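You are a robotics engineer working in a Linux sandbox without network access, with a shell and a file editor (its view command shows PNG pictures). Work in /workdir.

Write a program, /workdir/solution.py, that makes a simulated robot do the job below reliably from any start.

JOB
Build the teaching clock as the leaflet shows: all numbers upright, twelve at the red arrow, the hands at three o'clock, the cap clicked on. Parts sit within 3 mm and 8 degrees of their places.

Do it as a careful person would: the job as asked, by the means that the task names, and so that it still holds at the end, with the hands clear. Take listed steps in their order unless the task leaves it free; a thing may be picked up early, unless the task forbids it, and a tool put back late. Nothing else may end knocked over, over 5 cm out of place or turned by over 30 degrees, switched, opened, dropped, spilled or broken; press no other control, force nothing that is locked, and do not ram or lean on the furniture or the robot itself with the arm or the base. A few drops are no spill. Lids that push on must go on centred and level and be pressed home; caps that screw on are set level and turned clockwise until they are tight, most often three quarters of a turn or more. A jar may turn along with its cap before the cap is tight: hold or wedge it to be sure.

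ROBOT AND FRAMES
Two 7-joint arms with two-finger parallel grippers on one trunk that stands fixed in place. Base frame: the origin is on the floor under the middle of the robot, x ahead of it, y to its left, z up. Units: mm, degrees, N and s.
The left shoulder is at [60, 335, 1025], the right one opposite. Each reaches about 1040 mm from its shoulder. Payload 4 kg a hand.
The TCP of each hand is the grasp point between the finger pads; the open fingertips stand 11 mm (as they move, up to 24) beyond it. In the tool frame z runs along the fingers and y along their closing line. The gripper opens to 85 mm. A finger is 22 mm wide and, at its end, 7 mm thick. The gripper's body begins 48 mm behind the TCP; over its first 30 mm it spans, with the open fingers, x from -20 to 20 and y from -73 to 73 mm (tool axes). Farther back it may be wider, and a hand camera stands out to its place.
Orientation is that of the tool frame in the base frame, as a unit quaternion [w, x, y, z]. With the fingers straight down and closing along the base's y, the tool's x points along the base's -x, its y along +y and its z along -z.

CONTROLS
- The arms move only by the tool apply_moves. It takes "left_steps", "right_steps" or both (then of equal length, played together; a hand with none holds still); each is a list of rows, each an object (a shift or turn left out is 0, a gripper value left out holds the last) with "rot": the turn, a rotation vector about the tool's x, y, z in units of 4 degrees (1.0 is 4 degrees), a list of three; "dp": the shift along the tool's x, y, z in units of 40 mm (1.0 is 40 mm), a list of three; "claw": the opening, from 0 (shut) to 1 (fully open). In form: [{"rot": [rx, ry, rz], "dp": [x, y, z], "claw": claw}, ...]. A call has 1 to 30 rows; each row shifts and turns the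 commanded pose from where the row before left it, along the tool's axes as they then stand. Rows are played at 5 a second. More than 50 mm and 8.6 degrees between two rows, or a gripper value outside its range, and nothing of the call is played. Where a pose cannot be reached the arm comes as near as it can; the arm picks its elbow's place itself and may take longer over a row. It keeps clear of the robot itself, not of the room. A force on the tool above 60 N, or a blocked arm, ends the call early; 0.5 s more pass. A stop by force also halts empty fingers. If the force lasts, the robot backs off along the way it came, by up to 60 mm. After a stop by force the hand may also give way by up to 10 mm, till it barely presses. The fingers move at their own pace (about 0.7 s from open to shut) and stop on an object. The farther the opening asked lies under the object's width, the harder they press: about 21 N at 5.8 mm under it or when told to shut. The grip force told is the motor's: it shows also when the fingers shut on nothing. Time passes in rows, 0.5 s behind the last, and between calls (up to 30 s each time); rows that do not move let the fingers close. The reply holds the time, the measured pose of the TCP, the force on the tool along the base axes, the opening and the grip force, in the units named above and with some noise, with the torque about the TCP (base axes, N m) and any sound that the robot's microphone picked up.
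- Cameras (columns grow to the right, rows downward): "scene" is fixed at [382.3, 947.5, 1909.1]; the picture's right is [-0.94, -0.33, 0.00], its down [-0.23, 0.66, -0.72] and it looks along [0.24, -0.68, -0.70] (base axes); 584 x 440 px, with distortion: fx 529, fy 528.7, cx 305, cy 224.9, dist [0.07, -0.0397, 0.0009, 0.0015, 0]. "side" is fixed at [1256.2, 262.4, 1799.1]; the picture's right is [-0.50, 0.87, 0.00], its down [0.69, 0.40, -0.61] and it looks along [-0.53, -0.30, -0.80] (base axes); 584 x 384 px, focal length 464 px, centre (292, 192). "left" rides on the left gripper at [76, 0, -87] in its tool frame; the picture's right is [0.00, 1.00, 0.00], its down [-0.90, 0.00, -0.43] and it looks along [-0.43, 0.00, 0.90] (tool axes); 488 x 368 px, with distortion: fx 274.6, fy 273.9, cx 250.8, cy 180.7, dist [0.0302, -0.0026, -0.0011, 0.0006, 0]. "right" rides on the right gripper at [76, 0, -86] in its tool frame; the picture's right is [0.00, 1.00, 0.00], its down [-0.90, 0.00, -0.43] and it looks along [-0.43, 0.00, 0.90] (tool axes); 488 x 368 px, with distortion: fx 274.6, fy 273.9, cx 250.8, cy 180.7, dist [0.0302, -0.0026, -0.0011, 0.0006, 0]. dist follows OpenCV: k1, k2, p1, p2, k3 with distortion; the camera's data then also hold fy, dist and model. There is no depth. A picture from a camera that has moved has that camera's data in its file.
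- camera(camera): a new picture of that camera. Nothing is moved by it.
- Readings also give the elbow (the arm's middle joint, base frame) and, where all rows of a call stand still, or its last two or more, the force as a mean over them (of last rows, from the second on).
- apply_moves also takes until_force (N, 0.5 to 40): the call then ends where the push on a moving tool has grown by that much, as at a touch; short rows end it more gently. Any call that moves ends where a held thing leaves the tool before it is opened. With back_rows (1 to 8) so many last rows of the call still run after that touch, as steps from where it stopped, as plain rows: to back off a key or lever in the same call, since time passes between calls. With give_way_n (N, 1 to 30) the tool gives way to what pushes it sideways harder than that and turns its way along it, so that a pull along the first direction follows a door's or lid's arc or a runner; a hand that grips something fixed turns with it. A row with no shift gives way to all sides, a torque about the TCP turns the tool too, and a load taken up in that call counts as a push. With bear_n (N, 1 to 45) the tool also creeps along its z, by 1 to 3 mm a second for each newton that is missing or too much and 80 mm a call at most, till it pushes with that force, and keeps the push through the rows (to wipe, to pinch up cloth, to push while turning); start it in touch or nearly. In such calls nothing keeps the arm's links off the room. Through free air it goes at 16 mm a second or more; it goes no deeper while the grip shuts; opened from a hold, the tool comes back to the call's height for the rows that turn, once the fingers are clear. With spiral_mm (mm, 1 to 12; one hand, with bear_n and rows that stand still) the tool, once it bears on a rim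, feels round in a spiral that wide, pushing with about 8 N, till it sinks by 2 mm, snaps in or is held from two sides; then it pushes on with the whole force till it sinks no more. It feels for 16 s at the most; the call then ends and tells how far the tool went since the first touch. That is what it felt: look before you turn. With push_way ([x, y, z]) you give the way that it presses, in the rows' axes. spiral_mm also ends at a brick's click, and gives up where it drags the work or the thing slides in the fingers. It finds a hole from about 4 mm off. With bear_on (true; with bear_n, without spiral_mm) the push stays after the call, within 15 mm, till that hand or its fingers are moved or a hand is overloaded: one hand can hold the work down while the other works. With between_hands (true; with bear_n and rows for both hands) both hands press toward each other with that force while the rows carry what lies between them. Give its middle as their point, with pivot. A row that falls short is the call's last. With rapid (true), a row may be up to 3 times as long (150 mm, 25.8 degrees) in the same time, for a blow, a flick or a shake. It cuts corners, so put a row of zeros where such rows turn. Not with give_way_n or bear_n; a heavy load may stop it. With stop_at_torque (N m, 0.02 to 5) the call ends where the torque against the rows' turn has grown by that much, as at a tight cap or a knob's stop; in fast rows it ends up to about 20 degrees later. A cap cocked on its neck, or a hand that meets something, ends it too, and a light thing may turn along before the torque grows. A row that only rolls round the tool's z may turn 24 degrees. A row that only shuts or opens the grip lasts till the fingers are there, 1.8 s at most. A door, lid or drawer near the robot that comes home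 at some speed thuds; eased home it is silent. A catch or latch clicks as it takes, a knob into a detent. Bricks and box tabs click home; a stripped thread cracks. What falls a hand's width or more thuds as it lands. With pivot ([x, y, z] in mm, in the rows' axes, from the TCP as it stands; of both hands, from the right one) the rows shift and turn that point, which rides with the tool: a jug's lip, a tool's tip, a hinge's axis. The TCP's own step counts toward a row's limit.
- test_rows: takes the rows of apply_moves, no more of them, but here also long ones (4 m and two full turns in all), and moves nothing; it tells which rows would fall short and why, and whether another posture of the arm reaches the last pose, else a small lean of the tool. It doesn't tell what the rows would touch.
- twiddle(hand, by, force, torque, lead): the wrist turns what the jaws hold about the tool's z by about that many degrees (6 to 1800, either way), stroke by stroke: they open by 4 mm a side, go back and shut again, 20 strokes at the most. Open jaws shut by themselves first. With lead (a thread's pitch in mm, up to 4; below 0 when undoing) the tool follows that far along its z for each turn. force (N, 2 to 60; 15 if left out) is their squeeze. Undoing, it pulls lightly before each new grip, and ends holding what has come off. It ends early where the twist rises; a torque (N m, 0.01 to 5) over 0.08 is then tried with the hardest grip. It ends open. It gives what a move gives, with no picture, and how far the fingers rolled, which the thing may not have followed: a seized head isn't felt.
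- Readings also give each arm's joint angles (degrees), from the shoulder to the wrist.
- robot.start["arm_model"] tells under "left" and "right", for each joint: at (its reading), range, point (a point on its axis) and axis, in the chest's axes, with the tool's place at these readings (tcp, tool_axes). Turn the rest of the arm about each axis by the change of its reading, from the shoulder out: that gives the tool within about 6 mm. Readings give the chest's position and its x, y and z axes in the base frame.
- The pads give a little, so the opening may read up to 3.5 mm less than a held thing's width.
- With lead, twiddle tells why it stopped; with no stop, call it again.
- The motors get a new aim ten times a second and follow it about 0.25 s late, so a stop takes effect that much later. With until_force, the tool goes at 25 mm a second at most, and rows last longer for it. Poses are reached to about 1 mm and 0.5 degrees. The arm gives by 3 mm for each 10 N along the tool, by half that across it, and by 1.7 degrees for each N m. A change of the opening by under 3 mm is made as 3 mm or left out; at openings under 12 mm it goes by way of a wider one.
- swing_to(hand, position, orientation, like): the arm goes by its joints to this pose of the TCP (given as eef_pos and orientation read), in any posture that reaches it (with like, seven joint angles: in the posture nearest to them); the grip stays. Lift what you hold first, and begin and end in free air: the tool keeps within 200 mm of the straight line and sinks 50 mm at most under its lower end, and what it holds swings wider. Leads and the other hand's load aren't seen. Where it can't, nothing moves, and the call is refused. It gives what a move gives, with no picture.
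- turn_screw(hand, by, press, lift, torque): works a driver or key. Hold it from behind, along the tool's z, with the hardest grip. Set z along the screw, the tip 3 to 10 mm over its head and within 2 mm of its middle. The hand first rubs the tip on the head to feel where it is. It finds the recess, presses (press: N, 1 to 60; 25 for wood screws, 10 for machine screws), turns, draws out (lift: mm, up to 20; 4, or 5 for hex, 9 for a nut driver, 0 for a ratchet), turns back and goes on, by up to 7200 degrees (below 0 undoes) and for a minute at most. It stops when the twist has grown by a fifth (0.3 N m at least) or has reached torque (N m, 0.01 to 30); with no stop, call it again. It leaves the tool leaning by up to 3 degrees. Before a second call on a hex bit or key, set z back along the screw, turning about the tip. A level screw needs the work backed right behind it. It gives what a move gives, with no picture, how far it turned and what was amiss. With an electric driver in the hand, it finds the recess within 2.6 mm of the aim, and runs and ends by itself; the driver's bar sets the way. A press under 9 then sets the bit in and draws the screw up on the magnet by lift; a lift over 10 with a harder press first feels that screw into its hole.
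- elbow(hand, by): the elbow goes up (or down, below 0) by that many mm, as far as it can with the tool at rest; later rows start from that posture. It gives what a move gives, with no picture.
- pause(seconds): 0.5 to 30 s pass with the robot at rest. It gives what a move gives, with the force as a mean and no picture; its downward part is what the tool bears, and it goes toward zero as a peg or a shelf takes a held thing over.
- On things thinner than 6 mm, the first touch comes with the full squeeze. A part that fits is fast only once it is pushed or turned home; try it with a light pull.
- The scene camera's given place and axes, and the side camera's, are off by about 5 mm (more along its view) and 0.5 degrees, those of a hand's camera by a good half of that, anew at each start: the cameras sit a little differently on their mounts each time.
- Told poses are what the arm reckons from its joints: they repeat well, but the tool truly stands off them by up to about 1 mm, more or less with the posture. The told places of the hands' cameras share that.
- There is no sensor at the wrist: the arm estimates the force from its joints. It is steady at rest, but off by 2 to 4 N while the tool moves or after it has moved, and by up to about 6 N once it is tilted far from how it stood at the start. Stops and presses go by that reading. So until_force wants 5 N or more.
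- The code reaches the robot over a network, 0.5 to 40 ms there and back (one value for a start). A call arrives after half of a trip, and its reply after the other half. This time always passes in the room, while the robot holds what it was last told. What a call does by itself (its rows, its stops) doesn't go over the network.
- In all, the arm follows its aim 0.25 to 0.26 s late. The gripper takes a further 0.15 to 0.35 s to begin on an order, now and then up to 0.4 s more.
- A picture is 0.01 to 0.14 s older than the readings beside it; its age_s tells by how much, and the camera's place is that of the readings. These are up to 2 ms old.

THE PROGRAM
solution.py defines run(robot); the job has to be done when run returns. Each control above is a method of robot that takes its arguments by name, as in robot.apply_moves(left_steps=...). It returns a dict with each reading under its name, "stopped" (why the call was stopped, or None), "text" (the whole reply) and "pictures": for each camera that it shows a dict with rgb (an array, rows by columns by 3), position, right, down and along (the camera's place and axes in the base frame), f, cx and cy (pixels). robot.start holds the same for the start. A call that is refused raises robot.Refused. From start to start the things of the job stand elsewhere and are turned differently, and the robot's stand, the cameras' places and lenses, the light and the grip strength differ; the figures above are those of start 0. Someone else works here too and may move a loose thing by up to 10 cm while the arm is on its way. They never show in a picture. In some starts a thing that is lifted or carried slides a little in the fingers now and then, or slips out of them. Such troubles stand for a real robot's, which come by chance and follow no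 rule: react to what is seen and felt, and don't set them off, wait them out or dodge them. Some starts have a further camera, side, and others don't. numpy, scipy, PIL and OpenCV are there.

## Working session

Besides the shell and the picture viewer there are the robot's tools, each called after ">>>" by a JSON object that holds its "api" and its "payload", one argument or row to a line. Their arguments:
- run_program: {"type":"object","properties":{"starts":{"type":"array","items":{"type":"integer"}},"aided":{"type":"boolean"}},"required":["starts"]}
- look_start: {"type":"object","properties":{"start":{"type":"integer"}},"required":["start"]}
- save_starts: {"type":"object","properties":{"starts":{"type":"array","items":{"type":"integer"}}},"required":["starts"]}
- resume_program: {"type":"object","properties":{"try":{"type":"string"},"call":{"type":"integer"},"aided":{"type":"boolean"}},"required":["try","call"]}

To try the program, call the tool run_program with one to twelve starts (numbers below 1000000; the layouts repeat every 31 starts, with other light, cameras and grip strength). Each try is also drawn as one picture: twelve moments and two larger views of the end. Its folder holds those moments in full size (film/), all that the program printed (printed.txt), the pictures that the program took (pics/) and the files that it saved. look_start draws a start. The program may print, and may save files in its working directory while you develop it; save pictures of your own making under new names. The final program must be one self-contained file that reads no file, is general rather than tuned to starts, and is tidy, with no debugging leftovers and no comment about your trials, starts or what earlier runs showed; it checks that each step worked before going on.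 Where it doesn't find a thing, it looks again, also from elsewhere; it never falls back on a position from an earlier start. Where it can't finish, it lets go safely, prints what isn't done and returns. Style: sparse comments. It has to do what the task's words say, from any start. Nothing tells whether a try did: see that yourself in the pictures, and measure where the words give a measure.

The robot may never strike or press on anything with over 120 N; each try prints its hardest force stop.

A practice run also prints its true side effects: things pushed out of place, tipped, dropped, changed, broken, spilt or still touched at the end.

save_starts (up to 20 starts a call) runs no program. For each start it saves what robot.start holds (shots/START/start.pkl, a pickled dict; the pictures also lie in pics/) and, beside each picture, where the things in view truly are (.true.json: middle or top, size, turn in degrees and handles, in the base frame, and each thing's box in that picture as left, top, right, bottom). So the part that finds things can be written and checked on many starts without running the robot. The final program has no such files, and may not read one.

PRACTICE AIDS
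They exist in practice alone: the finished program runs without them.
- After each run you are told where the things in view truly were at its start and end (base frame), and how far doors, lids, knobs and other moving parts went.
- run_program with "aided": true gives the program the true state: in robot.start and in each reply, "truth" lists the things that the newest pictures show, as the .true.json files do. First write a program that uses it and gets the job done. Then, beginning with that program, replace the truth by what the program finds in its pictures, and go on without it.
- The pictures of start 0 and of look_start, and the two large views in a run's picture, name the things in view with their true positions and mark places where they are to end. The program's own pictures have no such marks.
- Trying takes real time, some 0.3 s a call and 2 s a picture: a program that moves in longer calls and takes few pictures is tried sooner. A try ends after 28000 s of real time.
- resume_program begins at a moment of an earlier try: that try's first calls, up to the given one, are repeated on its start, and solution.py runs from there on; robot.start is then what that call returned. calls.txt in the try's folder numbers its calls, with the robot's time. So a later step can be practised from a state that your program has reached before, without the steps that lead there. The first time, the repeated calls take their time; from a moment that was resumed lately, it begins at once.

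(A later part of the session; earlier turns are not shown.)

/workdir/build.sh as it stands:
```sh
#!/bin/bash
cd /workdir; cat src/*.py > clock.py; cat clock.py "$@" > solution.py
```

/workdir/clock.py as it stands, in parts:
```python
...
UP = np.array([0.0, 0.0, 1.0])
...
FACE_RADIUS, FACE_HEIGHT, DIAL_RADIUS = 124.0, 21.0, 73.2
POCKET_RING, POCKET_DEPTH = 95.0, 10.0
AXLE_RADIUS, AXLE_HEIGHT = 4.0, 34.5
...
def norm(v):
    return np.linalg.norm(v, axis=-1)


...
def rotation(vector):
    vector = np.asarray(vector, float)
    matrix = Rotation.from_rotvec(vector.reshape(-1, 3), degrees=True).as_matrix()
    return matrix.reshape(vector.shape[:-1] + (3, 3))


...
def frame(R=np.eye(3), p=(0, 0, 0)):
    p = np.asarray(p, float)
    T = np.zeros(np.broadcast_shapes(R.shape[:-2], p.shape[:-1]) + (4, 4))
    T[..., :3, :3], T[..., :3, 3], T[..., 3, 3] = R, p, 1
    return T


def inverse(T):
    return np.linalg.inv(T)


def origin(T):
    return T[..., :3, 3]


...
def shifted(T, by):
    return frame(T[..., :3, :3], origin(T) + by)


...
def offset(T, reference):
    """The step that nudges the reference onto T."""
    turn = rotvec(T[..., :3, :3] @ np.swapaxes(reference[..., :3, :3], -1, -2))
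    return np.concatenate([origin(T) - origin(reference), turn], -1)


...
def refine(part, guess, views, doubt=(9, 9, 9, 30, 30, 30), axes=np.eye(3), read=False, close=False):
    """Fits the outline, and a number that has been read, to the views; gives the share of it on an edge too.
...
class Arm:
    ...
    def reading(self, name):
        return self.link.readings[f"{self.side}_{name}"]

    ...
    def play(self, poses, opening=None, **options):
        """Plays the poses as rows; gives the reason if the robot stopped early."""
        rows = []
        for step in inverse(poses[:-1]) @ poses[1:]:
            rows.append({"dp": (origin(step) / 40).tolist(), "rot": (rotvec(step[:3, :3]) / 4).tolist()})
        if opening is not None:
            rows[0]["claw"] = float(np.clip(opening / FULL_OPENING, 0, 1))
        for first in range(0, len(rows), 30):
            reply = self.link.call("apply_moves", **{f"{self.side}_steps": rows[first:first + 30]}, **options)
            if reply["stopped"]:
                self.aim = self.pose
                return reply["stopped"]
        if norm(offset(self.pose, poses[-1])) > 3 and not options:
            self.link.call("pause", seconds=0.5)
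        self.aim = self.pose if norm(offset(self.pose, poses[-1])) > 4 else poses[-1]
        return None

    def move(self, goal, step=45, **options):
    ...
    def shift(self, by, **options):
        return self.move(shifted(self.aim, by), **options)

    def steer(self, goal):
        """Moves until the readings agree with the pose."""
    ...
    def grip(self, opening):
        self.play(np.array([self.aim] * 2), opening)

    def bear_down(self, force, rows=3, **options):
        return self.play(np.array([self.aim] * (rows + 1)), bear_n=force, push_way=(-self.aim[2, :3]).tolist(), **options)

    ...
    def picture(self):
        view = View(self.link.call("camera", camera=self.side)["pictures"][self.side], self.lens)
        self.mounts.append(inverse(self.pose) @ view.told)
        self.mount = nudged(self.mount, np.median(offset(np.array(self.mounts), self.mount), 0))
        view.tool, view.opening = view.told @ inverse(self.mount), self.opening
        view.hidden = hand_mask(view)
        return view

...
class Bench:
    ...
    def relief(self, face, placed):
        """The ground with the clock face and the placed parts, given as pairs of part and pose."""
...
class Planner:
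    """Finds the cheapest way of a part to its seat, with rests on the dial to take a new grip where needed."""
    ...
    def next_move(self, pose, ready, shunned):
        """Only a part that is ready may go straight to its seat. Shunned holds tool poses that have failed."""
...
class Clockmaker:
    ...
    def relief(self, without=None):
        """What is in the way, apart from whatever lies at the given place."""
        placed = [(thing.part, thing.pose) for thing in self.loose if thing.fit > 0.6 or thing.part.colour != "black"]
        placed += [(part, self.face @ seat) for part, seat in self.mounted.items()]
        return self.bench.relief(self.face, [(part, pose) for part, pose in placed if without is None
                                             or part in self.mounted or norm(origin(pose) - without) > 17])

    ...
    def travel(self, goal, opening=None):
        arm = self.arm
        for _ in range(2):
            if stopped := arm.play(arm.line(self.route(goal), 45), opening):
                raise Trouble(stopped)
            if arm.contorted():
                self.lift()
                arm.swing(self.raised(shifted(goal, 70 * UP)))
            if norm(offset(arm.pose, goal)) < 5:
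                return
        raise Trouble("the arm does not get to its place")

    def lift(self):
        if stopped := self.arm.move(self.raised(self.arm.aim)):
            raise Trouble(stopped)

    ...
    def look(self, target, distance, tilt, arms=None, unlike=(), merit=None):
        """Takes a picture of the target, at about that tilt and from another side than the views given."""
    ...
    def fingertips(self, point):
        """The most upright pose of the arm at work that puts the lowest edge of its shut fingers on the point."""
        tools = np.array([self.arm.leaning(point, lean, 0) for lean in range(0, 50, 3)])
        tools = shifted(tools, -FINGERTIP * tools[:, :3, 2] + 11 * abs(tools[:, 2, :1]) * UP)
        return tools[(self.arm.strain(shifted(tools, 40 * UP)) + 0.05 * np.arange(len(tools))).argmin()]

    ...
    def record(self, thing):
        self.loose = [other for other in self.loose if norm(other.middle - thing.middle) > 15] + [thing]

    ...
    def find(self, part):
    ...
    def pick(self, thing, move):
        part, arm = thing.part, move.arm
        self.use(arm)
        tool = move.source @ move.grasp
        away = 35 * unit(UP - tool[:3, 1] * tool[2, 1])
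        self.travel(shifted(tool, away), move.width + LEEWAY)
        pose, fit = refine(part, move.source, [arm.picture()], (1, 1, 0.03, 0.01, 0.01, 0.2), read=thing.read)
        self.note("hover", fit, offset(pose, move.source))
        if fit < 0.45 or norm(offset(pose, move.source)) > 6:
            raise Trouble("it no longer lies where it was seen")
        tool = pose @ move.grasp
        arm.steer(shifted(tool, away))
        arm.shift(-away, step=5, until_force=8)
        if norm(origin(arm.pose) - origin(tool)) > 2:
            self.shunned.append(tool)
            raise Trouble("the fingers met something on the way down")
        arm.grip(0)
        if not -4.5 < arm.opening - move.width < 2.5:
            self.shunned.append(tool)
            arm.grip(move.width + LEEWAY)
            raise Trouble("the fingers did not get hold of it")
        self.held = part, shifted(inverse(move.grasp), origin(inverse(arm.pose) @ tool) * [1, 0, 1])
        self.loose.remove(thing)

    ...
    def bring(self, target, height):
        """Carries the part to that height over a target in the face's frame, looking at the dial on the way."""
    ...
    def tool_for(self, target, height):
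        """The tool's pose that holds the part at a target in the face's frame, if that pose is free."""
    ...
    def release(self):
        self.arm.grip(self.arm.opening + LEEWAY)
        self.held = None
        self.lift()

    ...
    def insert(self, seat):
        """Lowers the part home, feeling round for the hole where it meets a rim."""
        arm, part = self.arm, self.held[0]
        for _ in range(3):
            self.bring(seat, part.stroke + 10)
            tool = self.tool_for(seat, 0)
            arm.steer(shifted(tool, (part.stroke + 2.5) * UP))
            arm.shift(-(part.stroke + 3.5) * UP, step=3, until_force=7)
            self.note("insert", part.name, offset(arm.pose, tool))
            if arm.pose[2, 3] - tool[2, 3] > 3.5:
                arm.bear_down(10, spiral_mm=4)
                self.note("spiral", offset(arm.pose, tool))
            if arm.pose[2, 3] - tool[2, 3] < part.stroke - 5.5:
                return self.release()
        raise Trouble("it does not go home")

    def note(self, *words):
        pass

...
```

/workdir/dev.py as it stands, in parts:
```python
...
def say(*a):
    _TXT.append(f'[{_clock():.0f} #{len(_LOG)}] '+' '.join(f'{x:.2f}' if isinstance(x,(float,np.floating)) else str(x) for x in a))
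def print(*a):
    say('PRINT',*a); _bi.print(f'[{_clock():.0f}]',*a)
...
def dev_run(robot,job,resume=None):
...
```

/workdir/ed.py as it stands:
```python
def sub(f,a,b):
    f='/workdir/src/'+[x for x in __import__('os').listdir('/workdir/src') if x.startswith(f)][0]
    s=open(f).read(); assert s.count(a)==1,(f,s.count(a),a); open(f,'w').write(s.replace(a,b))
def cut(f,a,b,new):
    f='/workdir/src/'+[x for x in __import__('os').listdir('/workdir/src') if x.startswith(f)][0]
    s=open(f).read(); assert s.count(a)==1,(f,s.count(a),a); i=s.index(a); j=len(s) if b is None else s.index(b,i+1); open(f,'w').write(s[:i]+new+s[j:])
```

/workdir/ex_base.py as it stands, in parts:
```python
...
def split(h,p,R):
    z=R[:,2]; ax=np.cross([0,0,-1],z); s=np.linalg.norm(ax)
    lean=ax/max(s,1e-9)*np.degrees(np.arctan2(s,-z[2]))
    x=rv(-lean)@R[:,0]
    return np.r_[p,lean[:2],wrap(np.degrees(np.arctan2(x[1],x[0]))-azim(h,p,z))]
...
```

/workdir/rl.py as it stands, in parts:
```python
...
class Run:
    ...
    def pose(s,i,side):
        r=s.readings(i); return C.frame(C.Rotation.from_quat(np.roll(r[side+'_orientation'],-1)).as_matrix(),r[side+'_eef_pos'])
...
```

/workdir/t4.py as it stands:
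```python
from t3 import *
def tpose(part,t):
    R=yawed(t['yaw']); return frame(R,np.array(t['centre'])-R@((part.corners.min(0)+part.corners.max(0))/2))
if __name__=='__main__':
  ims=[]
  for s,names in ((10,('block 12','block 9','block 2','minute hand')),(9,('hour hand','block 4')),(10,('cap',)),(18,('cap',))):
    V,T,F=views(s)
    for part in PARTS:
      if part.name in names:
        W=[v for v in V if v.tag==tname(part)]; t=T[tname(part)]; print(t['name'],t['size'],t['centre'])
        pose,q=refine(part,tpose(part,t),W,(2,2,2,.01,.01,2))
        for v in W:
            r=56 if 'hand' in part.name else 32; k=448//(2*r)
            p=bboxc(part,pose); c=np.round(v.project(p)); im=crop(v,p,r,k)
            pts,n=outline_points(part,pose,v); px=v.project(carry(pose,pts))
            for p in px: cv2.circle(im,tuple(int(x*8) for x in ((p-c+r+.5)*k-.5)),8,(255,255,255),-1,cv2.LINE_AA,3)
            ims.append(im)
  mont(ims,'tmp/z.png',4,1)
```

```bash
cd /workdir && grep -n -B8 -A6 "does not get to its place" runs/013_start1/dev.txt | head -50 | cut -c1-220; cat t10.py
```

```text
151-[653 #436] face True [0.  1.1 0. ]
152-[654 #438] held 0.64 [-0.1 -0.1  0.  -0.2 -0.4  0.3] open 31.80
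153-[654 #438] near face [ 0.4 -0.4  1.1  0.   0.   0. ]
154-[661 #444] insert block 8 [ 0.6 -0.5  0.5  0.  -0.5 -0.3]
155-[664 #448] seated block 8 0.93
156-[664 #448] ===== block 9 (resume call 448)
157-[683 #457] inspect block 9 0.88 1.11 True 0 [491.2 516.  862.1] tilt 90 ('green', array([491.4, 516.8, 865.9]))
158-[683 #457] PLAN block 9 right w26 tilt 90 lean 60->30 cost 8.3 tip [-0.   2.   5.5] rest
159:[704 #462] PRINT The block 9 needs another try: the arm does not get to its place.
160-[725 #473] inspect block 9 0.89 1.13 True 0 [491.3 515.6 862.6] tilt 90 ('green', array([491.2, 516. , 862.1]))
161-[725 #473] PLAN block 9 right w26 tilt 90 lean 60->30 cost 9.1 tip [0. 0. 8.] rest
162:[746 #478] PRINT The block 9 needs another try: the arm does not get to its place.
163-[767 #488] inspect block 9 0.88 1.11 True 0 [491.3 515.7 862.7] tilt 90 ('green', array([491.3, 515.6, 862.6]))
164-[767 #488] PLAN block 9 right w26 tilt 90 lean 60->30 cost 9.1 tip [0. 0. 8.] rest
165-[785 #492] hover 0.79 [-0.1  1.1  0.  -0.   0.   0. ]
166-[796 #500] held 0.57 [ 0.3 -0.2 -0.4 -0.3 -0.2  0.1] open 25.90
167-[796 #500] face True [ 0.2  0.4 -0.1]
168-[798 #502] held 0.59 [ 0.3  0.  -0.5 -0.2 -0.2 -0.1] open 25.90
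from t4 import *
class Fake:
    def __init__(s,start): s.start=start
for p in PARTS[:3]+PARTS[12:]: print(p.name,len(p.grasps),len(p.points))
for s in (5,18):
    V,T,F=views(s); W=[v for v in V if v.tag in('survey','cal','find')]
    link=Link(Fake(load(s)['start'])); arms=[Arm(link,x) for x in('left','right')]
    face=F['right']; b=Bench(face[2,3]-21); b.chart_boards(W,face); b.chart_clutter(W,face)
    poses={}
    for part in PARTS:
        Wv=[v for v in V if v.tag==tname(part)]; c=np.array(T[tname(part)]['centre'])
        B=[[x for x in blobs(v,part.colour) if norm(x.middle-v.project(c))<25][0] for v in Wv]
        poses[part]=identify([part],B,Wv)[0].pose
    for part in PARTS:
        pose=poses.pop(part); rel=b.relief(face,poses.items()); 
        for k in range(4):
            t0=time.time(); P=Planner(arms,part,face,rel,b.clutter)
            try: m=P.next_move(pose,True,[])
            except Trouble as e: print(part.name,e); break
            A=m.source@m.grasp; Bt=m.target@m.grasp
            print(s,part.name,m.arm.side,'w',m.width,f'tilt {angle_between(pose[:3,2],UP):.0f} lean {angle_between(A[:3,2],-UP):.0f}->{angle_between(Bt[:3,2],-UP):.0f} cost {P.total:.1f} t {time.time()-t0:.1f}','tip',carry(m.grasp,np.array([[0,0,24.]]))[0],m.final)
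            pose=m.target
            if m.final: break
        poses[part]=face@part.seat
```

```bash
cd /workdir && cat > t26.py <<'E'
from rl import *
import sys
R=Run(sys.argv[1]); side=sys.argv[2]
for i in range(int(sys.argv[3]),int(sys.argv[4])):
    n,k,r=R.log[i][:3]
    if n=='camera' or isinstance(r,str): print(i,n); continue
    print(i,n,[(a,len(b)) if 'steps' in a else (a,b) for a,b in k.items()][:3],r['clock'],r[side+'_eef_pos'],r[side+'_joint angles'],r[side+'_gripper_width'],r[side+'_force'],r['stopped'])
E
python3 t26.py 013_start1 right 456 463; python3 t26.py 013_start1 right 487 493;  python3 t26.py 013_start1 left 457 459; sed -n 168,200p runs/013_start1/dev.txt | cut -c1-200
```

```text
456 camera
457 apply_moves [('left_steps', 19)] 694.0 [353.7, -451.5, 1108.1] [-18.9, 0.7, 3.9, 94.4, -0.1, 85.1, 1.0] 42.9 [-1.4, -1.3, 0.4] None
458 apply_moves [('right_steps', 23)] 700.3 [468.3, 502.2, 904.2] [74.5, 78.4, -8.6, 21.3, 66.8, 49.3, -75.7] 36.6 [-1.4, -0.8, 0.2] None
459 pause [('seconds', 0.5)] 701.3 [468.2, 502.2, 903.9] [74.5, 78.4, -8.6, 21.3, 66.8, 49.3, -75.7] 36.6 [-1.6, -0.9, 0.0] None
460 apply_moves [('right_steps', 1)] 702.9 [467.3, 503.4, 916.6] [74.6, 78.1, -9.2, 19.7, 65.9, 50.3, -73.6] 36.6 [-0.4, -0.1, -1.8] None
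461 pause [('seconds', 0.5)] 703.9 [467.4, 503.4, 916.2] [74.6, 78.1, -9.2, 19.7, 65.9, 50.3, -73.6] 36.6 [-0.5, -0.2, -2.0] None
462 apply_moves [('right_steps', 1)] 704.6 [467.0, 504.0, 940.8] [74.7, 77.4, -10.3, 16.9, 64.3, 52.4, -69.6] 36.6 [-1.1, 0.2, -0.5] None
487 camera
488 apply_moves [('left_steps', 19)] 778.4 [352.5, -450.5, 1110.3] [-17.1, 0.3, 5.8, 94.4, -0.2, 85.3, 0.7] 36.6 [-1.1, -0.4, 0.9] None
489 apply_moves [('right_steps', 23)] 783.7 [466.0, 501.6, 906.1] [74.6, 78.6, -10.1, 20.4, 67.7, 50.6, -75.1] 36.6 [-1.1, -1.0, -3.2] None
490 pause [('seconds', 0.5)] 784.7 [466.4, 501.9, 910.5] [74.6, 78.3, -10.0, 20.5, 67.7, 50.5, -75.2] 36.6 [-1.3, 0.6, -0.1] None
491 camera
492 apply_moves [('right_steps', 1)] 785.6 [465.8, 503.3, 909.0] [74.9, 79.6, -10.4, 17.7, 67.2, 51.7, -73.9] 36.6 [-0.7, -1.4, -0.6] None
457 apply_moves [('left_steps', 19)] 694.0 [347.0, 450.5, 1109.2] [-71.1, 1.5, -48.8, 93.9, 1.1, 85.2, 0.1] 85.1 [0.1, -1.0, 0.7] None
458 apply_moves [('right_steps', 23)] 700.3 [347.3, 450.2, 1109.4] [-71.0, 1.5, -48.8, 93.9, 1.2, 85.2, 0.1] 85.1 [-0.6, -1.0, 0.0] None
[798 #502] held 0.59 [ 0.3  0.  -0.5 -0.2 -0.2 -0.1] open 25.90
[798 #502] near face [-0.2 -0.3  0.5  0.   0.  -0. ]
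[810 #511] inspect block 9 0.96 1.22 True 0 [603.  121.8 885.1] tilt 0 ('green', array([603.4, 121.2, 884.5]))
[810 #511] PLAN block 9 left w26 tilt 0 lean 0->0 cost 0.5 tip [0. 0. 0.] FINAL
[813 #513] hover 0.97 [-0.2 -1.3 -0.   0.  -0.  -0. ]
[822 #521] held 0.71 [ 0.1  0.3  0.3 -0.1 -0.2  0.2] open 25.90
[822 #521] face True [-0.1 -1.  -0.1]
[825 #523] held 0.56 [-0.2 -0.1  0.1 -0.1 -0.3  0.4] open 25.90
[825 #523] near face [-0.2 -0.5 -0.4  0.   0.   0.1]
[829 #528] insert block 9 [ 0.4 -0.2  0.7  0.1  0.1 -0.1]
[832 #531] seated block 9 0.92
[832 #531] ===== block 10 (resume call 531)
[839 #536] inspect block 10 0.85 1.10 True 0 [ 567.4 -119.8  871.7] tilt 0 ('blue', array([ 567.4, -118.9,  869.9]))
[839 #536] PLAN block 10 left w28 tilt 0 lean 0->0 cost 0.7 tip [0. 0. 0.] FINAL
[841 #538] hover 0.95 [ 0.7 -0.1  0.  -0.  -0.   0. ]
[852 #546] held 0.71 [-0.2  0.3 -0.2  0.5  0.2  0.1] open 28.10
[852 #546] face True [-0.1  0.4  0. ]
[855 #549] held 0.73 [-0.1 -0.   0.1  0.1 -0.   0.4] open 28.10
[855 #549] near face None
[858 #552] held 0.72 [ 0.1 -0.  -0.1  0.2  0.1  0. ] open 28.10
[858 #552] face True [0.3 0.  0.1]
[859 #554] held 0.74 [-0.1  0.   0.   0.  -0.1  0.3] open 28.10
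[859 #554] near face None
[865 #559] insert block 10 [-0.  -0.6  0.   0.2  0.1 -0.2]
[867 #562] seated block 10 0.93
[867 #562] ===== block 11 (resume call 562)
[872 #566] inspect block 11 0.80 1.06 True 0 [630.3 -36.9 871.6] tilt 0 ('blue', array([630.2, -35.4, 871.7]))
[872 #566] PLAN block 11 left w32 tilt 0 lean 0->0 cost 0.9 tip [0. 0. 0.] FINAL
[878 #568] hover 0.94 [ 0.8  0.7  0.   0.  -0.   0. ]
[890 #576] held 0.62 [-3.6  0.4  4.8 -0.6 15.9 -0.4] open 31.80
[890 #576] face True [ 0.2  0.1 -0. ]
[891 #578] held 0.54 [0.  0.1 0.  0.1 0.1 0.1] open 31.80
[891 #578] near face [ 0.   0.5 -0.5  0.   0.  -0.1]
```

```bash
cd /workdir && cat > t27.py <<'E'
from rl import *
import sys,glob
R=Run('013_start1')
print(R.log[458][2]['text'][:1500]); print([k for k in R.log[458][2]])
# reconstruct commanded pose
for run in ['013_start%d'%i for i in range(4)]:
    R=Run(run)
    cmd={s:R.pose(-1,s) for s in('left','right')}
    for i,(n,k,r) in enumerate(R.log):
        if n=='swing_to': cmd[k['hand']]=R.pose(i,k['hand'])
        if n!='apply_moves': continue
        s='left' if 'left_steps' in k else 'right'
        T=cmd[s]
        for row in k[s+'_steps']: T=T@C.frame(C.rotation(np.array(row['rot'])*4),np.array(row['dp'])*40)
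        if r['stopped'] : T=R.pose(i,s)
        e=C.offset(R.pose(i,s),T)
        if C.norm(e)>2.5: print(run,i,s,len(k[s+'_steps']),[a for a in k if 'steps' not in a],e,r[s+'_joint angles'], [l for l in r['text'].split('\n') if not l.startswith(('left','right','chest','clock'))])
        if 'bear_n' in k: T=R.pose(i,s)
        cmd[s]=T
E
python3 t27.py | cut -c1-330 | head -70
```

```text
clock: 700.3
left_eef_pos: [347.3, 450.2, 1109.4]
left_orientation: [0.0, 0.982, 0.191, -0.001]
left_force: [-0.6, -1.0, 0.0]
left_torque: [0.22, 0.03, -0.05]
left_gripper_width: 85.1
left_finger_force: 0.0
left_joint angles: [-71.0, 1.5, -48.8, 93.9, 1.2, 85.2, 0.1]
left_elbow: [55.1, 338.0, 1445.9]
right_eef_pos: [468.3, 502.2, 904.2]
right_orientation: [-0.127, 0.837, 0.22, 0.484]
right_force: [-1.4, -0.8, 0.2]
right_torque: [0.2, -0.19, 0.0]
right_gripper_width: 36.6
right_finger_force: 0.1
right_joint angles: [74.5, 78.4, -8.6, 21.3, 66.8, 49.3, -75.7]
right_elbow: [175.0, 66.1, 1110.0]
right joints allow a turn about the tool's z of: [100.0, -250.0]
chest position: [0.1, -0.0, 1024.9]
chest axes: [[1.0, 0.0, 0.0], [0.0, 1.0, 0.0], [0.0, 0.0, 1.0]]
['stopped', 'text', 'clock', 'left_eef_pos', 'left_orientation', 'left_force', 'left_torque', 'left_gripper_width', 'left_finger_force', 'left_joint angles', 'left_elbow', 'right_eef_pos', 'right_orientation', 'right_force', 'right_torque', 'right_gripper_width', 'right_finger_force', 'right_joint angles', 'right_elbow', "right 
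013_start0 70 right 4 [] [ 0.91 -0.22  3.29  0.3  -0.58 -0.08] [22.2, 64.0, -28.3, 29.3, 38.3, 73.0, -40.1] []
013_start0 98 left 3 ['bear_n', 'push_way', 'spiral_mm'] [ 3.1   9.9  -7.5  -0.45 -0.1   1.2 ] [42.6, 61.2, 36.5, 41.2, -25.3, 64.6, -20.0] ['the left tool went since the first touch: [2.8, 10.0, -0.8]']
013_start0 100 left 2 [] [ 3.1   5.4  -9.62  0.57  0.22  0.1 ] [40.9, 60.2, 36.5, 35.6, -24.2, 70.6, -20.7] []
013_start0 103 left 3 [] [ 2.39  4.12 -9.13  0.53  0.15  0.34] [35.7, 41.2, 25.4, 66.4, -35.5, 53.1, -3.8] []
013_start0 105 left 6 [] [  5.08   4.03 -10.32   0.57   0.03   0.25] [47.0, 50.0, 19.7, 50.6, -40.5, 67.7, -25.0] []
013_start0 107 left 14 [] [  4.23   3.22 -11.47   0.57   0.07   0.28] [70.8, 56.5, 27.1, 37.8, 1.5, 73.3, 31.5] []
013_start0 109 left 7 [] [ 4.4   3.68 -8.51  0.61  0.21  0.04] [72.0, 60.2, 35.7, 42.9, -8.2, 60.0, -13.6] []
013_start0 111 left 1 [] [  3.53   4.03 -11.47   0.77   0.29   0.1 ] [72.4, 60.2, 35.7, 44.0, -8.1, 59.3, -13.9] []
013_start0 112 left 1 [] [  3.98   4.14 -11.54   0.47   0.18   0.15] [72.4, 59.9, 35.7, 44.3, -8.1, 58.9, -13.9] []
013_start0 113 left 1 [] [  3.83   4.07 -11.4    0.63   0.26   0.2 ] [72.3, 60.2, 35.7, 43.3, -8.0, 59.9, -13.8] []
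013_start0 114 left 8 ['until_force'] [  3.54   4.53 -11.71   0.63   0.26   0.2 ] [72.3, 61.2, 35.1, 47.9, -8.0, 54.4, -13.8] []
013_start0 115 left 1 [] [  3.44   4.33 -11.41   0.67   0.4    0.25] [72.2, 61.2, 35.1, 47.9, -8.0, 54.5, -13.8] []
013_start0 116 left 10 [] [ 1.63  3.8  -9.41  0.25  0.35  0.12] [39.6, 48.3, 33.0, 51.8, -21.8, 75.6, -14.4] []
013_start0 118 left 4 [] [ 3.06  4.02 -7.11  0.27 -0.12  0.12] [37.7, 65.6, 31.0, 20.8, -23.5, 87.8, -26.8] []
013_start0 120 left 1 [] [ 2.24  4.23 -9.43  0.36  0.06  0.22] [37.6, 66.6, 30.9, 20.6, -23.4, 87.9, -26.8] []
013_start0 121 left 1 [] [  2.46   4.94 -10.16   0.56   0.24   0.32] [37.3, 66.9, 30.9, 19.6, -23.4, 88.7, -27.0] []
013_start0 122 left 1 [] [ 2.87  4.47 -9.4   0.76  0.42  0.43] [37.2, 67.1, 30.9, 18.6, -23.4, 89.2, -27.3] []
013_start0 123 left 1 [] [ 2.68  4.71 -8.82  0.61 -0.09  0.5 ] [38.2, 65.5, 31.0, 22.9, -23.1, 86.2, -26.4] []
013_start0 124 left 5 ['until_force'] [ 2.83  5.62 -7.72  0.61 -0.09  0.5 ] [38.8, 65.4, 30.9, 25.8, -23.0, 83.7, -25.9] []
013_start0 125 left 1 [] [ 2.73  5.42 -9.92  0.5   0.49  0.49] [38.3, 65.9, 30.6, 24.9, -23.2, 84.4, -26.0] []
013_start0 126 left 2 [] [ 3.27  5.35 -9.77  0.49  0.38  0.61] [36.6, 65.2, 30.3, 16.9, -22.9, 92.1, -27.4] []
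013_start0 128 left 9 [] [ 0.99  4.49 -5.91  0.4   0.21  0.34] [7.5, 39.9, 32.2, 73.0, -49.9, 65.3, -25.0] []
013_start0 130 left 14 [] [ 1.95  3.79 -6.69  0.72  0.14  0.12] [36.4, 43.3, 36.9, 69.1, -1.2, 57.3, 19.2] []
013_start0 132 left 10 [] [ 1.38  5.42 -6.69  0.67  0.28  0.44] [19.1, 57.2, 40.9, 42.1, -27.6, 80.2, -34.0] []
013_start0 134 left 1 [] [ 1.67  5.37 -7.1   0.43  0.07  0.25] [18.9, 57.1, 40.5, 42.4, -27.8, 79.7, -33.3] []
013_start0 135 left 1 [] [ 1.95  4.91 -6.4   0.73  0.05 -0.  ] [19.1, 57.3, 40.7, 41.8, -27.5, 80.3, -33.6] []
013_start0 136 left 1 [] [ 1.23  4.26 -6.9   0.36  0.39  0.3 ] [18.7, 57.4, 40.4, 41.6, -27.9, 80.7, -33.9] []
013_start0 137 left 1 [] [ 1.11  5.1  -5.99  0.66  0.37  0.05] [19.0, 57.2, 40.7, 41.9, -27.5, 80.2, -33.4] []
013_start0 138 left 8 ['until_force'] [ 0.78  4.77 -7.09  0.66  0.37  0.05] [19.9, 58.5, 39.9, 46.4, -27.7, 75.0, -32.8] []
013_start0 139 left 1 [] [ 1.68  4.97 -6.79  0.66  0.37  0.05] [19.7, 58.6, 39.9, 46.0, -27.7, 75.1, -32.8] []
013_start0 140 left 22 [] [ 2.38  4.02 -8.99  0.48  0.3   0.37] [17.6, 62.3, 8.9, 17.8, -18.0, 102.6, 103.2] []
013_start0 143 left 21 [] [ 1.46  4.86 -7.39  0.51  0.1   0.31] [19.0, 57.2, 40.0, 43.0, -27.2, 79.1, -33.8] []
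013_start0 323 left 9 [] [ 0.67 -2.43 -0.72  0.13  0.14  0.39] [22.4, 31.3, 5.0, 84.6, 24.8, 75.1, -27.0] []
013_start0 334 left 21 [] [ 2.7  -1.28 -0.24 -0.06 -0.02  0.41] [54.9, 74.2, 42.5, 17.4, 9.0, 102.1, -96.9] []
013_start0 344 left 17 [] [ 2.74 -0.1  -0.06 -0.05 -0.21  0.45] [50.1, 46.2, 16.4, 57.7, 16.8, 74.8, -13.4] []
013_start0 354 left 6 [] [ 2.41  0.38 -0.89  0.   -0.    0.23] [24.9, 62.8, 7.6, 14.8, -6.9, 102.4, -22.7] []
013_start0 364 left 1 [] [ 2.15  0.03 -1.27 -0.09 -0.13  0.3 ] [31.7, 54.3, 6.6, 39.2, -6.1, 88.2, -26.2] []
013_start0 366 left 6 [] [ 2.76  0.1  -0.69  0.07 -0.26  0.42] [47.3, 61.9, 12.0, 23.5, -11.5, 67.0, -72.7] []
013_start0 394 left 9 [] [-0.8  -2.41  0.31  0.1  -0.05  0.33] [-7.4, 35.6, 5.1, 78.1, -3.2, 66.4, 67.7] []
013_start0 399 left 1 [] [-0.46 -2.54  0.83  0.2  -0.11 -0.04] [-7.6, 35.5, 4.9, 78.1, -3.1, 66.1, 68.2] []
013_start0 404 left 3 [] [ 0.8  -2.14  1.09  0.06 -0.11 -0.  ] [29.9, 46.8, 16.4, 59.9, -12.3, 74.9, -14.8] []
013_start0 410 left 5 ['until_force'] [ 0.97 -2.16  1.89 -0.39 -0.27  0.06] [29.4, 47.8, 15.9, 61.9, -12.5, 72.1, -13.8] []
013_start0 411 left 1 [] [ 0.97 -2.26  1.89 -0.27 -0.38  0.06] [29.4, 47.7, 15.9, 61.9, -12.5, 72.1, -13.8] []
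013_start0 435 right 5 ['until_force'] [-1.11  0.44  3.21  0.07 -0.02 -0.02] [20.8, 67.8, -46.2, 30.9, 26.5, 75.9, 48.9] []
013_start0 465 right 7 [] [-1.16  0.15  2.24 -0.12  0.22  0.06] [-33.8, 47.5, -31.1, 59.6, -5.0, 83.0, 11.5] []
013_start0 471 right 1 [] [-1.13  2.21  1.92  0.12  0.09 -0.01] [-45.0, 41.9, -50.3, 91.8, 10.1, 40.2, 48.8] []
013_start0 474 right 1 [] [-0.52  1.59  1.84  0.25  0.17 -0.01] [-45.1, 42.0, -50.3, 91.8, 10.2, 40.2, 48.9] []
013_start0 475 right 1 [] [-0.26  1.93  2.35 -0.06  0.06 -0.05] [-44.8, 41.6, -50.0, 92.0, 10.4, 39.9, 48.7] []
013_start0 478 right 1 [] [-0.76  1.53  1.95 -0.23  0.1   0.03] [-43.8, 44.4, -48.1, 94.5, 11.8, 35.1, 49.0] []Traceback (most recent call last):
  File "/workdir/t27.py", line 17, in <module>
    if C.norm(e)>2.5: print(run,i,s,len(k[s+'_steps']),[a for a in k if 'steps' not in a],e,r[s+'_joint angles'], [l for l in r['text'].split('\n') if not l.startswith(('left','right','chest','clock'))])
                      ~~~~~^^^^^^^^^^^^^^^^^^^^^^^^^^^^^^^^^^^^^^^^^^^^^^^^^^^^^^^^^^^^^^^^^^^^^^^^^^^^^^^^^^^^^^^^^^^^^^^^^^^^^^^^^^^^^^^^^^^^^^^^^^^^^^^^^^^^^^^^^^^^^^^^^^^^^^^^^^^^^^^^^^^^^^^^^^^^^^^^
BrokenPipeError: [Errno 32] Broken pipe
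```

```bash
cd /workdir && cat > t27.py <<'E'
from rl import *
import sys,glob
R=Run('013_start1')
for a,b in ((457,464),(473,479),(488,495)):
    s='right'; T=R.pose(a,s)
    for i in range(a+1,b):
        n,k,r=R.log[i]
        if n=='apply_moves' and s+'_steps' in k:
            for row in k[s+'_steps']: T=T@C.frame(C.rotation(np.array(row['rot'])*4),np.array(row['dp'])*40)
        if n!='camera': print(i,n,len(k.get(s+'_steps',[])),C.origin(T),C.offset(R.pose(i,s),T),r[s+'_joint angles'],r['right_elbow'])
E
python3 t27.py | cut -c1-330 | head -70
```

```text
458 apply_moves 23 [465.1  503.97 911.53] [ 3.2  -1.77 -7.33 -0.14 -0.28 -0.16] [74.5, 78.4, -8.6, 21.3, 66.8, 49.3, -75.7] [175.0, 66.1, 1110.0]
459 pause 0 [465.1  503.97 911.53] [ 3.1  -1.77 -7.63 -0.23 -0.14 -0.07] [74.5, 78.4, -8.6, 21.3, 66.8, 49.3, -75.7] [175.0, 66.1, 1110.0]
460 apply_moves 1 [465.29 504.86 918.76] [ 2.01 -1.46 -2.16 -0.22 -0.05  0.1 ] [74.6, 78.1, -9.2, 19.7, 65.9, 50.3, -73.6] [174.1, 65.0, 1112.0]
461 pause 0 [465.29 504.86 918.76] [ 2.11 -1.46 -2.56 -0.22 -0.05  0.1 ] [74.6, 78.1, -9.2, 19.7, 65.9, 50.3, -73.6] [174.9, 64.9, 1112.0]
462 apply_moves 1 [465.31 504.76 943.58] [ 1.69 -0.76 -2.78 -0.38  0.17  0.05] [74.7, 77.4, -10.3, 16.9, 64.3, 52.4, -69.6] [174.0, 64.0, 1118.0]
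463 apply_moves 22 [ 349.45 -450.5  1108.98] [-0.65 -0.4  -0.58  0.01 -0.09 -0.07] [-16.6, -0.2, 6.5, 95.3, -0.2, 84.9, 1.0] [58.1, -335.0, 1445.9]
474 apply_moves 23 [466.66 501.96 909.65] [ 1.94 -2.56 -8.65 -0.01 -0.29  0.11] [74.5, 78.2, -8.9, 22.6, 68.6, 49.3, -77.6] [175.2, 64.9, 1112.2]
475 pause 0 [466.66 501.96 909.65] [ 1.54 -2.46 -9.35 -0.07 -0.3   0.21] [74.5, 78.3, -9.0, 22.5, 68.5, 49.3, -77.5] [175.0, 65.0, 1111.1]
476 apply_moves 1 [464.68 504.12 918.92] [ 0.32 -0.52 -3.02 -0.19 -0.13  0.04] [75.0, 79.2, -10.5, 17.4, 66.5, 52.0, -72.8] [172.1, 67.1, 1105.0]
477 pause 0 [464.68 504.12 918.92] [ 0.72 -0.62 -3.02 -0.19 -0.13  0.04] [74.9, 79.2, -10.4, 17.4, 66.6, 52.0, -72.9] [172.9, 66.9, 1104.9]
478 apply_moves 1 [464.27 502.06 944.05] [ 0.63 -0.56 -1.75 -0.19 -0.13  0.04] [74.9, 77.2, -10.9, 17.1, 65.6, 53.3, -70.6] [172.0, 65.0, 1118.9]
489 apply_moves 23 [470.34 502.53 912.05] [-4.34 -0.93 -5.95 -0.38  0.1   0.41] [74.6, 78.6, -10.1, 20.4, 67.7, 50.6, -75.1] [175.1, 66.0, 1108.9]
490 pause 0 [470.34 502.53 912.05] [-3.94 -0.63 -1.55 -0.09  0.01  0.43] [74.6, 78.3, -10.0, 20.5, 67.7, 50.5, -75.2] [175.0, 65.2, 1111.0]
492 apply_moves 1 [470.06 503.48 911.29] [-4.26 -0.18 -2.29 -0.21  0.02  0.08] [74.9, 79.6, -10.4, 17.7, 67.2, 51.7, -73.9] [172.8, 68.2, 1102.1]
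493 apply_moves 1 [470.37 503.03 912.03] [-4.87 -0.63 -1.33 -0.25 -0.01  0.31] [74.7, 78.4, -10.0, 20.3, 67.6, 50.6, -75.0] [174.0, 66.0, 1111.2]
494 apply_moves 1 [470.98 503.47 911.07] [-4.08 -0.87 -1.87 -0.31  0.06  0.54] [74.6, 78.7, -10.1, 19.8, 67.5, 50.6, -74.7] [174.9, 65.9, 1108.0]
```

```bash
cd /workdir && grep -h -A14 "===== hour hand\|===== minute hand" runs/013_start[0-3]/dev.txt | cut -c1-170 | grep -v "face\|near " | head -90; tail -3 runs/013_start3/dev.txt; tail -3 runs/013_start3/calls.txt | cut -c1-200
```

```text
[1055 #654] ===== hour hand (resume call 654)
[1062 #658] inspect hour hand 0.80 0.80 True 0 [766.3 407.9 865.2] tilt 0 ('red', array([776.8, 412.4, 866.8]))
[1062 #658] PLAN hour hand left w23 tilt 0 lean 10->10 cost 1.4 tip [-0.2  0.5 -1. ] FINAL
[1064 #660] hover 0.80 [-0.1  0.2 -0.  -0.  -0.  -0. ]
[1075 #669] held 0.77 [-0.3 -0.1  0.4  0.2 -0.  -1.2] open 22.20
[1076 #671] held 0.76 [ 0.1  0.2  0.2 -0.   0.  -0.4] open 22.20
[1082 #676] insert hour hand [ 0.4 -0.   0.3 -0.3 -0.2 -0.2]
[1084 #679] seated hour hand 0.91 [ 0.7 -0.5  0.1 -0.  -0.  -0.1]
[1084 #679] ===== minute hand (resume call 679)
[1090 #683] inspect minute hand 0.95 0.95 True 0 [ 718.6 -156.6  864.5] tilt 0 ('blue', array([ 741.1, -152.8,  865.5]))
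[1090 #683] PLAN minute hand right w23 tilt 0 lean 10->10 cost 2.1 tip [ 0.  0. -1.] FINAL
[1099 #687] hover 0.91 [-1.   2.  -0.  -0.  -0.  -0.2]
[1108 #695] held 0.82 [ 0.2 -0.1  0.3 -0.   0.   0.2] open 21.80
[1110 #698] held 0.82 [-0.2 -0.   0.2 -0.   0.1 -0. ] open 21.80
[1114 #702] insert minute hand [ 0.   0.3 -0.4 -0.2  0.  -0.3]
[1116 #705] seated minute hand 0.87 [-0.   0.5 -0.1 -0.  -0.  -0.3]
[1116 #705] ===== end (resume call 705)
[1116 #705] END real 1345
--
[1059 #700] ===== hour hand (resume call 700)
[1064 #704] inspect hour hand 0.82 0.82 True 0 [706.  359.2 865. ] tilt 0 ('red', array([701.8, 370.4, 864.8]))
[1064 #704] PLAN hour hand left w23 tilt 0 lean 0->0 cost 1.5 tip [ 0.  0. -1.] FINAL
[1068 #706] hover 0.77 [-0.2  0.3 -0.  -0.  -0.  -0.1]
[1077 #712] held 0.54 [ 0.9 -0.1  0.1 -0.3 -0.3  0.6] open 21.80
[1078 #714] held 0.53 [ 0.1  0.  -0.  -0.1 -0.2 -0.1] open 21.80
[1083 #719] insert hour hand [-0.4 -0.1 34.1  0.2  0.2  0.1]
[1083 #720]   stop: stopped in row 3 (left hand): it sank and bears again, or is held from two sides; the commanded pose is now the measured one
[1083 #720]   text: the left tool went since the first touch: [-2.4, 1.3, -0.8]
[1094 #720] spiral [-2.6  1.9 -0.7 -0.4 -0.7 -0.7]
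[1096 #723] seated hour hand 0.88 [-2.   1.6  0.1 -0.   0.  -0.5]
[1098 #725] seated hour hand 0.80 [-0.7  0.4  0.  -0.   0.  -0.9]
[1098 #725] ===== minute hand (resume call 725)
[1105 #729] inspect minute hand 0.91 0.91 True 0 [ 745.7 -100.9  864.8] tilt 0 ('blue', array([ 752.7, -121. ,  864.3]))
[1105 #729] PLAN minute hand right w23 tilt 0 lean 20->20 cost 2.9 tip [-0.4  0.9  0.2] FINAL
[1114 #733] hover 0.00 [0. 0. 0. 0. 0. 0.]
[1114 #733] PRINT The minute hand needs another try: it no longer lies where it was seen.
[1124 #741] inspect None ('blue', array([ 752.7, -122.8,  864.8]))
[1147 #765] stock block 3 0.90 [701. -22. 871.] | minute hand 0.91 [ 696. -110.  864.] | cap 0.96 [ 734. -206.  866.] | cap 0.62 [ 833. -628.  868.] | cap 0.69 [ 747. -72
[1160 #769] inspect minute hand 0.94 0.94 True 0 [ 696.3 -111.3  864.1] tilt 0 ('blue', array([ 700.8, -132.9,  863.9]))
[1160 #769] PLAN minute hand left w23 tilt 0 lean 20->20 cost 3.1 tip [-0.4  0.9  1.2] FINAL
[1162 #771] hover 0.93 [-0.1  0.1  0.   0.  -0.   0.1]
[1172 #779] held 0.80 [ 0.1  0.3  0.   0.2 -0.   0.2] open 21.80
[1173 #781] held 0.79 [ 0.2 -0.  -0.   0.1 -0.   0.1] open 21.80
[1178 #786] insert minute hand [ 0.3  0.1 -0.7  0.1 -0.1  0. ]
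--
[1415 #826] ===== hour hand (resume call 826)
[1420 #830] inspect hour hand 0.74 0.74 True 0 [713.4 205.4 865.1] tilt 0 ('red', array([702.8, 203.1, 863.7]))
[1420 #830] PLAN hour hand left w23 tilt 0 lean 0->0 cost 1.5 tip [ 0.  0. -1.] FINAL
[1428 #833] hover 0.88 [-0.5 -1.5 -0.   0.  -0.   0.1]
[1438 #841] held 0.55 [ 0.2 -0.2  0.  -0.   0.  -0.3] open 22.00
[1439 #843] held 0.49 [ 0.   0.1 -0.1 -0.  -0.1  0.2] open 22.00
[1445 #848] insert hour hand [ 0.2  0.2 -0.  -0.2  0.2 -0. ]
[1447 #851] seated hour hand 0.84 [ 0.2  0.3  0.1 -0.   0.   0.1]
[1447 #851] ===== minute hand (resume call 851)
[1453 #855] inspect minute hand 0.81 0.81 True 0 [ 747.9 -199.8  863.8] tilt 17 ('blue', array([ 733.9, -184. ,  865.1]))
[1453 #855] PLAN minute hand right w23 tilt 17 lean 14->30 cost 7.1 tip [ 0.6 -1.4  1.4] rest
[1462 #859] hover 0.80 [ 2.   0.8 -0.  -0.  -0.  -0.2]
[1473 #867] held 0.50 [-3.8  0.5  4.8 -0.1  8.7 -0.2] open 22.00
[1474 #869] held 0.49 [ 0.1 -0.   0.   0.  -0.1 -0.1] open 22.00
[1483 #876] inspect minute hand 0.81 0.81 True 0 [591.7 -15.9 875.3] tilt 0 ('blue', array([592.1, -39.9, 876.3]))
[1483 #876] PLAN minute hand left w23 tilt 0 lean 0->0 cost 1.4 tip [0. 0. 0.] FINAL
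[1491 #879] hover 0.72 [ 0.9 -1.2  0.  -0.  -0.   0.3]
[1500 #887] held 0.73 [ 0.4 -0.1 -1.1  0.2 -0.  -0.1] open 22.00
[1501 #889] held 0.74 [ 0.3  0.  -0.6  0.3  0.1  0.1] open 22.00
--
[908 #593] ===== hour hand (resume call 593)
[914 #597] inspect hour hand 0.71 0.71 True 0 [712.  525.6 863.7] tilt 0 ('red', array([712.9, 516. , 865.3]))
[914 #597] PLAN hour hand left w23 tilt 0 lean 0->0 cost 1.6 tip [ 0.  0. -1.] FINAL
[917 #599] hover 0.90 [-1.   1.3  0.  -0.   0.  -0.1]
[926 #607] held 0.68 [ 0.4  0.2 -0.3  0.2 -0.3  0.1] open 22.40
[928 #609] held 0.69 [ 0.3 -0.1 -0.3  0.  -0.2  0.1] open 22.40
[934 #614] insert hour hand [-0.3 -0.3  1.1  0.2 -0.1 -0.1]
[936 #617] seated hour hand 0.83 [ 0.2  0.   0.2  0.  -0.  -0.3]
[936 #617] ===== minute hand (resume call 617)
[942 #621] inspect minute hand 0.90 0.90 True 0 [701.6 -73.2 865.8] tilt 0 ('blue', array([692.5, -53.5, 865.4]))
[942 #621] PLAN minute hand right w23 tilt 0 lean 30->30 cost 4.1 tip [0.6 1.4 1.4] FINAL
[950 #624] hover 0.92 [ 0.1 -0.5 -0.  -0.  -0.  -0.4]
[961 #632] held 0.74 [ 0.2 -0.2  0.4 -0.6 -0.3  0.3] open 21.90
[963 #634] held 0.73 [-0.1  0.1  0.2  0.1 -0.  -0.1] open 21.90
[969 #639] insert minute hand [-0.3  0.4  2.2 -0.3 -0.4  0. ]
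[972 #643] seated minute hand 0.89 [-0.3 -0.1  0.1  0.  -0.   0.1]
[972 #643] ===== end (resume call 643)
[972 #643] END real 1198
[972 #643] seated minute hand 0.89 [-0.3 -0.1  0.1  0.  -0.   0.1]
[972 #643] ===== end (resume call 643)
[972 #643] END real 1198
641 971.2 s pause
642 971.9 s apply_moves
643 971.9 s camera
```

```bash
cd /workdir && cat > /tmp/e.py <<'E'
import sys; sys.path.insert(0,'/workdir')
from ed import *
sub('a','POCKET_RING, POCKET_DEPTH = 95.0, 10.0','POCKET_RING, POCKET_DEPTH = 94.4, 10.0')
sub('f','''        self.aim = self.pose if norm(offset(self.pose, poses[-1])) > 4 else poses[-1]
        return None
''','''        lag = 12 if self.reading("joint angles")[3] < 35 else 4
        self.aim = self.pose if "bear_n" in options or norm(offset(self.pose, poses[-1])) > lag else poses[-1]
        return None
''')
sub('i','''            if norm(offset(arm.pose, goal)) < 5:
                return''','''            if norm(offset(arm.aim, goal)) < 5:
                return''')
sub('i','''norm(other.middle - thing.middle) > 15]''','''norm(other.middle - thing.middle) > 19]''')
sub('i','''        pose, fit = refine(part, move.source, [arm.picture()], (1, 1, 0.03, 0.01, 0.01, 0.2), read=thing.read)
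        self.note("hover", fit, offset(pose, move.source))
''','''        views, doubt = [arm.picture()], (1, 1, 0.03, 0.01, 0.01, 0.2)
        pose, fit = refine(part, move.source, views, doubt, read=thing.read)
        self.note("hover", fit, offset(pose, move.source))
        if fit < 0.6:
            pose, fit = refine(part, move.source, views, doubt, read=thing.read, close=True)
            self.note("hover2", fit, offset(pose, move.source))
''')
sub('i','''        if fit < 0.45 or norm(offset(pose, move.source)) > 6:''','''        if fit < 0.5 or norm(offset(pose, move.source)) > 6:''')
sub('i','''            if arm.pose[2, 3] - tool[2, 3] > 3.5:
                arm.bear_down(10, spiral_mm=4)
''','''            if 3.5 < arm.pose[2, 3] - tool[2, 3] < part.stroke:
                arm.bear_down(13)
                self.note("bear", offset(arm.pose, tool))
            if arm.pose[2, 3] - tool[2, 3] > part.stroke - 2.5:
                arm.bear_down(10, spiral_mm=4)
''')
E
python3 /tmp/e.py && cat > ex3.py <<'E'
def _job(c):
    part=c.parts[14]
    thing=c.find(part)
    planner = Planner(c.arms, part, c.face, c.relief(without=origin(thing.pose)), c.bench.clutter)
    move=planner.next_move(thing.pose,True,[])
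    c.note("plan", part.name, move, thing, planner.total)
    seat=inverse(c.face)@move.target
    c.pick(thing,move); arm=c.arm
    c.bring(seat,part.stroke+10)
    tool=c.tool_for(seat,0)
    arm.steer(shifted(tool,(part.stroke+2.5)*UP))
    for k in range(3):
        s=arm.shift(-(part.stroke+6)*UP,step=2,until_force=6); say('down',offset(arm.pose,tool),arm.reading('force'))
        if s: break
    arm.picture()
    if arm.pose[2,3]-tool[2,3]>part.stroke-1.5:
        arm.bear_down(8,spiral_mm=3); say('spiral',offset(arm.pose,tool),arm.reading('force'))
    say('cap at',offset(arm.pose@c.held[1],c.face@seat))
    c.release(); arm.picture()
    views=[]
    for k in range(2):
        views.append(c.look(origin(c.face@seat),170,45,unlike=views))
    pose,fit=refine(part,c.face@seat,views,(3,3,5,5,5,0.01),close=True); say('seen',fit,offset(pose,c.face@seat))
    tool=c.fingertips(origin(c.face@seat)+8*UP)
    c.travel(shifted(tool,25*UP),0); arm.grip(0); arm.steer(shifted(tool,14*UP))
    arm.shift(-20*UP,step=2,until_force=5); say('touch',offset(arm.pose,tool),arm.reading('force'))
    for f in (5,10,15,20,30,40,45,5):
        arm.bear_down(f,rows=5); say('bear',f,offset(arm.pose,tool),arm.reading('force'))
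    arm.shift(20*UP); arm.steer(shifted(tool,10*UP))
    arm.shift(-20*UP,step=2,until_force=5); say('touch',offset(arm.pose,tool),arm.reading('force'))
    arm.shift(20*UP); c.lift()
    views=[]
    for k in range(2):
        views.append(c.look(origin(c.face@seat),170,45,unlike=views))
    pose,fit=refine(part,c.face@seat,views,(3,3,5,5,5,0.01),close=True); say('seen',fit,offset(pose,c.face@seat))
    c.travel(c.arm.rest)
def run(robot): dev_run(robot,_job,resume=('013_start3','end'))
E
./build.sh dev.py ex3.py
```

```text
(no output)
```

>>> {"api": "resume_program", "payload": {
  "try": "013_start3",
  "call": 643
}}

```text
start 3: the program ran to its end; ended at 1076 s after 71 calls; force stops 0; side effects: hours leaflet on the floor; picture: runs/014_start3/film.png
truly, at the start (base frame, mm): teaching clock face middle [635.0, 150.0, 878.0], turned -90.0 degrees; number seven block middle [565.0, 502.0, 872.0], turned 167.0 degrees; number two block middle [525.0, 581.0, 860.0], turned 70.0 degrees; number twelve block middle [682.0, 414.0, 872.0], turned 41.0 degrees; number nine block middle [546.0, 368.0, 872.0], turned -160.0 degrees; number four block middle [761.0, 355.0, 864.0], turned 86.0 degrees; number five block middle [519.0, 313.0, 872.0], turned 165.0 degrees; number one block middle [513.0, -13.0, 872.0], turned -125.0 degrees; number ten block middle [565.0, -131.0, 872.0], turned -4.0 degrees; number six block middle [691.0, -142.0, 872.0], turned 113.0 degrees; number eleven block middle [575.0, -63.0, 872.0], turned -90.0 degrees; number three block middle [679.0, -251.0, 872.0], turned -1.0 degrees; number eight block middle [536.0, -220.0, 872.0], turned -32.0 degrees; hour hand middle [711.0, 515.0, 865.0], turned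 -177.0 degrees; minute hand middle [691.0, -52.0, 865.0], turned 25.0 degrees; axle cap middle [698.0, -192.0, 867.0], turned 84.0 degrees
truly, at the end (base frame, mm): teaching clock face middle [633.0, 150.0, 878.0], turned -90.0 degrees; number seven block middle [551.0, 197.0, 874.0], turned -90.0 degrees; number two block middle [679.0, 68.0, 874.0], turned -90.0 degrees; number twelve block middle [727.0, 150.0, 874.0], turned -90.0 degrees; number nine block middle [633.0, 244.0, 874.0], turned -90.0 degrees; number four block middle [585.0, 68.0, 874.0], turned -90.0 degrees; number five block middle [551.0, 103.0, 874.0], turned -91.0 degrees; number one block middle [714.0, 102.0, 874.0], turned -90.0 degrees; number ten block middle [680.0, 231.0, 874.0], turned -90.0 degrees; number six block middle [538.0, 150.0, 874.0], turned -90.0 degrees; number eleven block middle [714.0, 197.0, 874.0], turned -91.0 degrees; number three block middle [632.0, 55.0, 874.0], turned -90.0 degrees; number eight block middle [586.0, 232.0, 874.0], turned -90.0 degrees; hour hand middle [633.0, 139.0, 877.0], turned 179.0 degrees; minute hand middle [656.0, 150.0, 889.0], turned -90.0 degrees; axle cap middle [633.0, 150.0, 904.0], turned 89.0 degrees
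```

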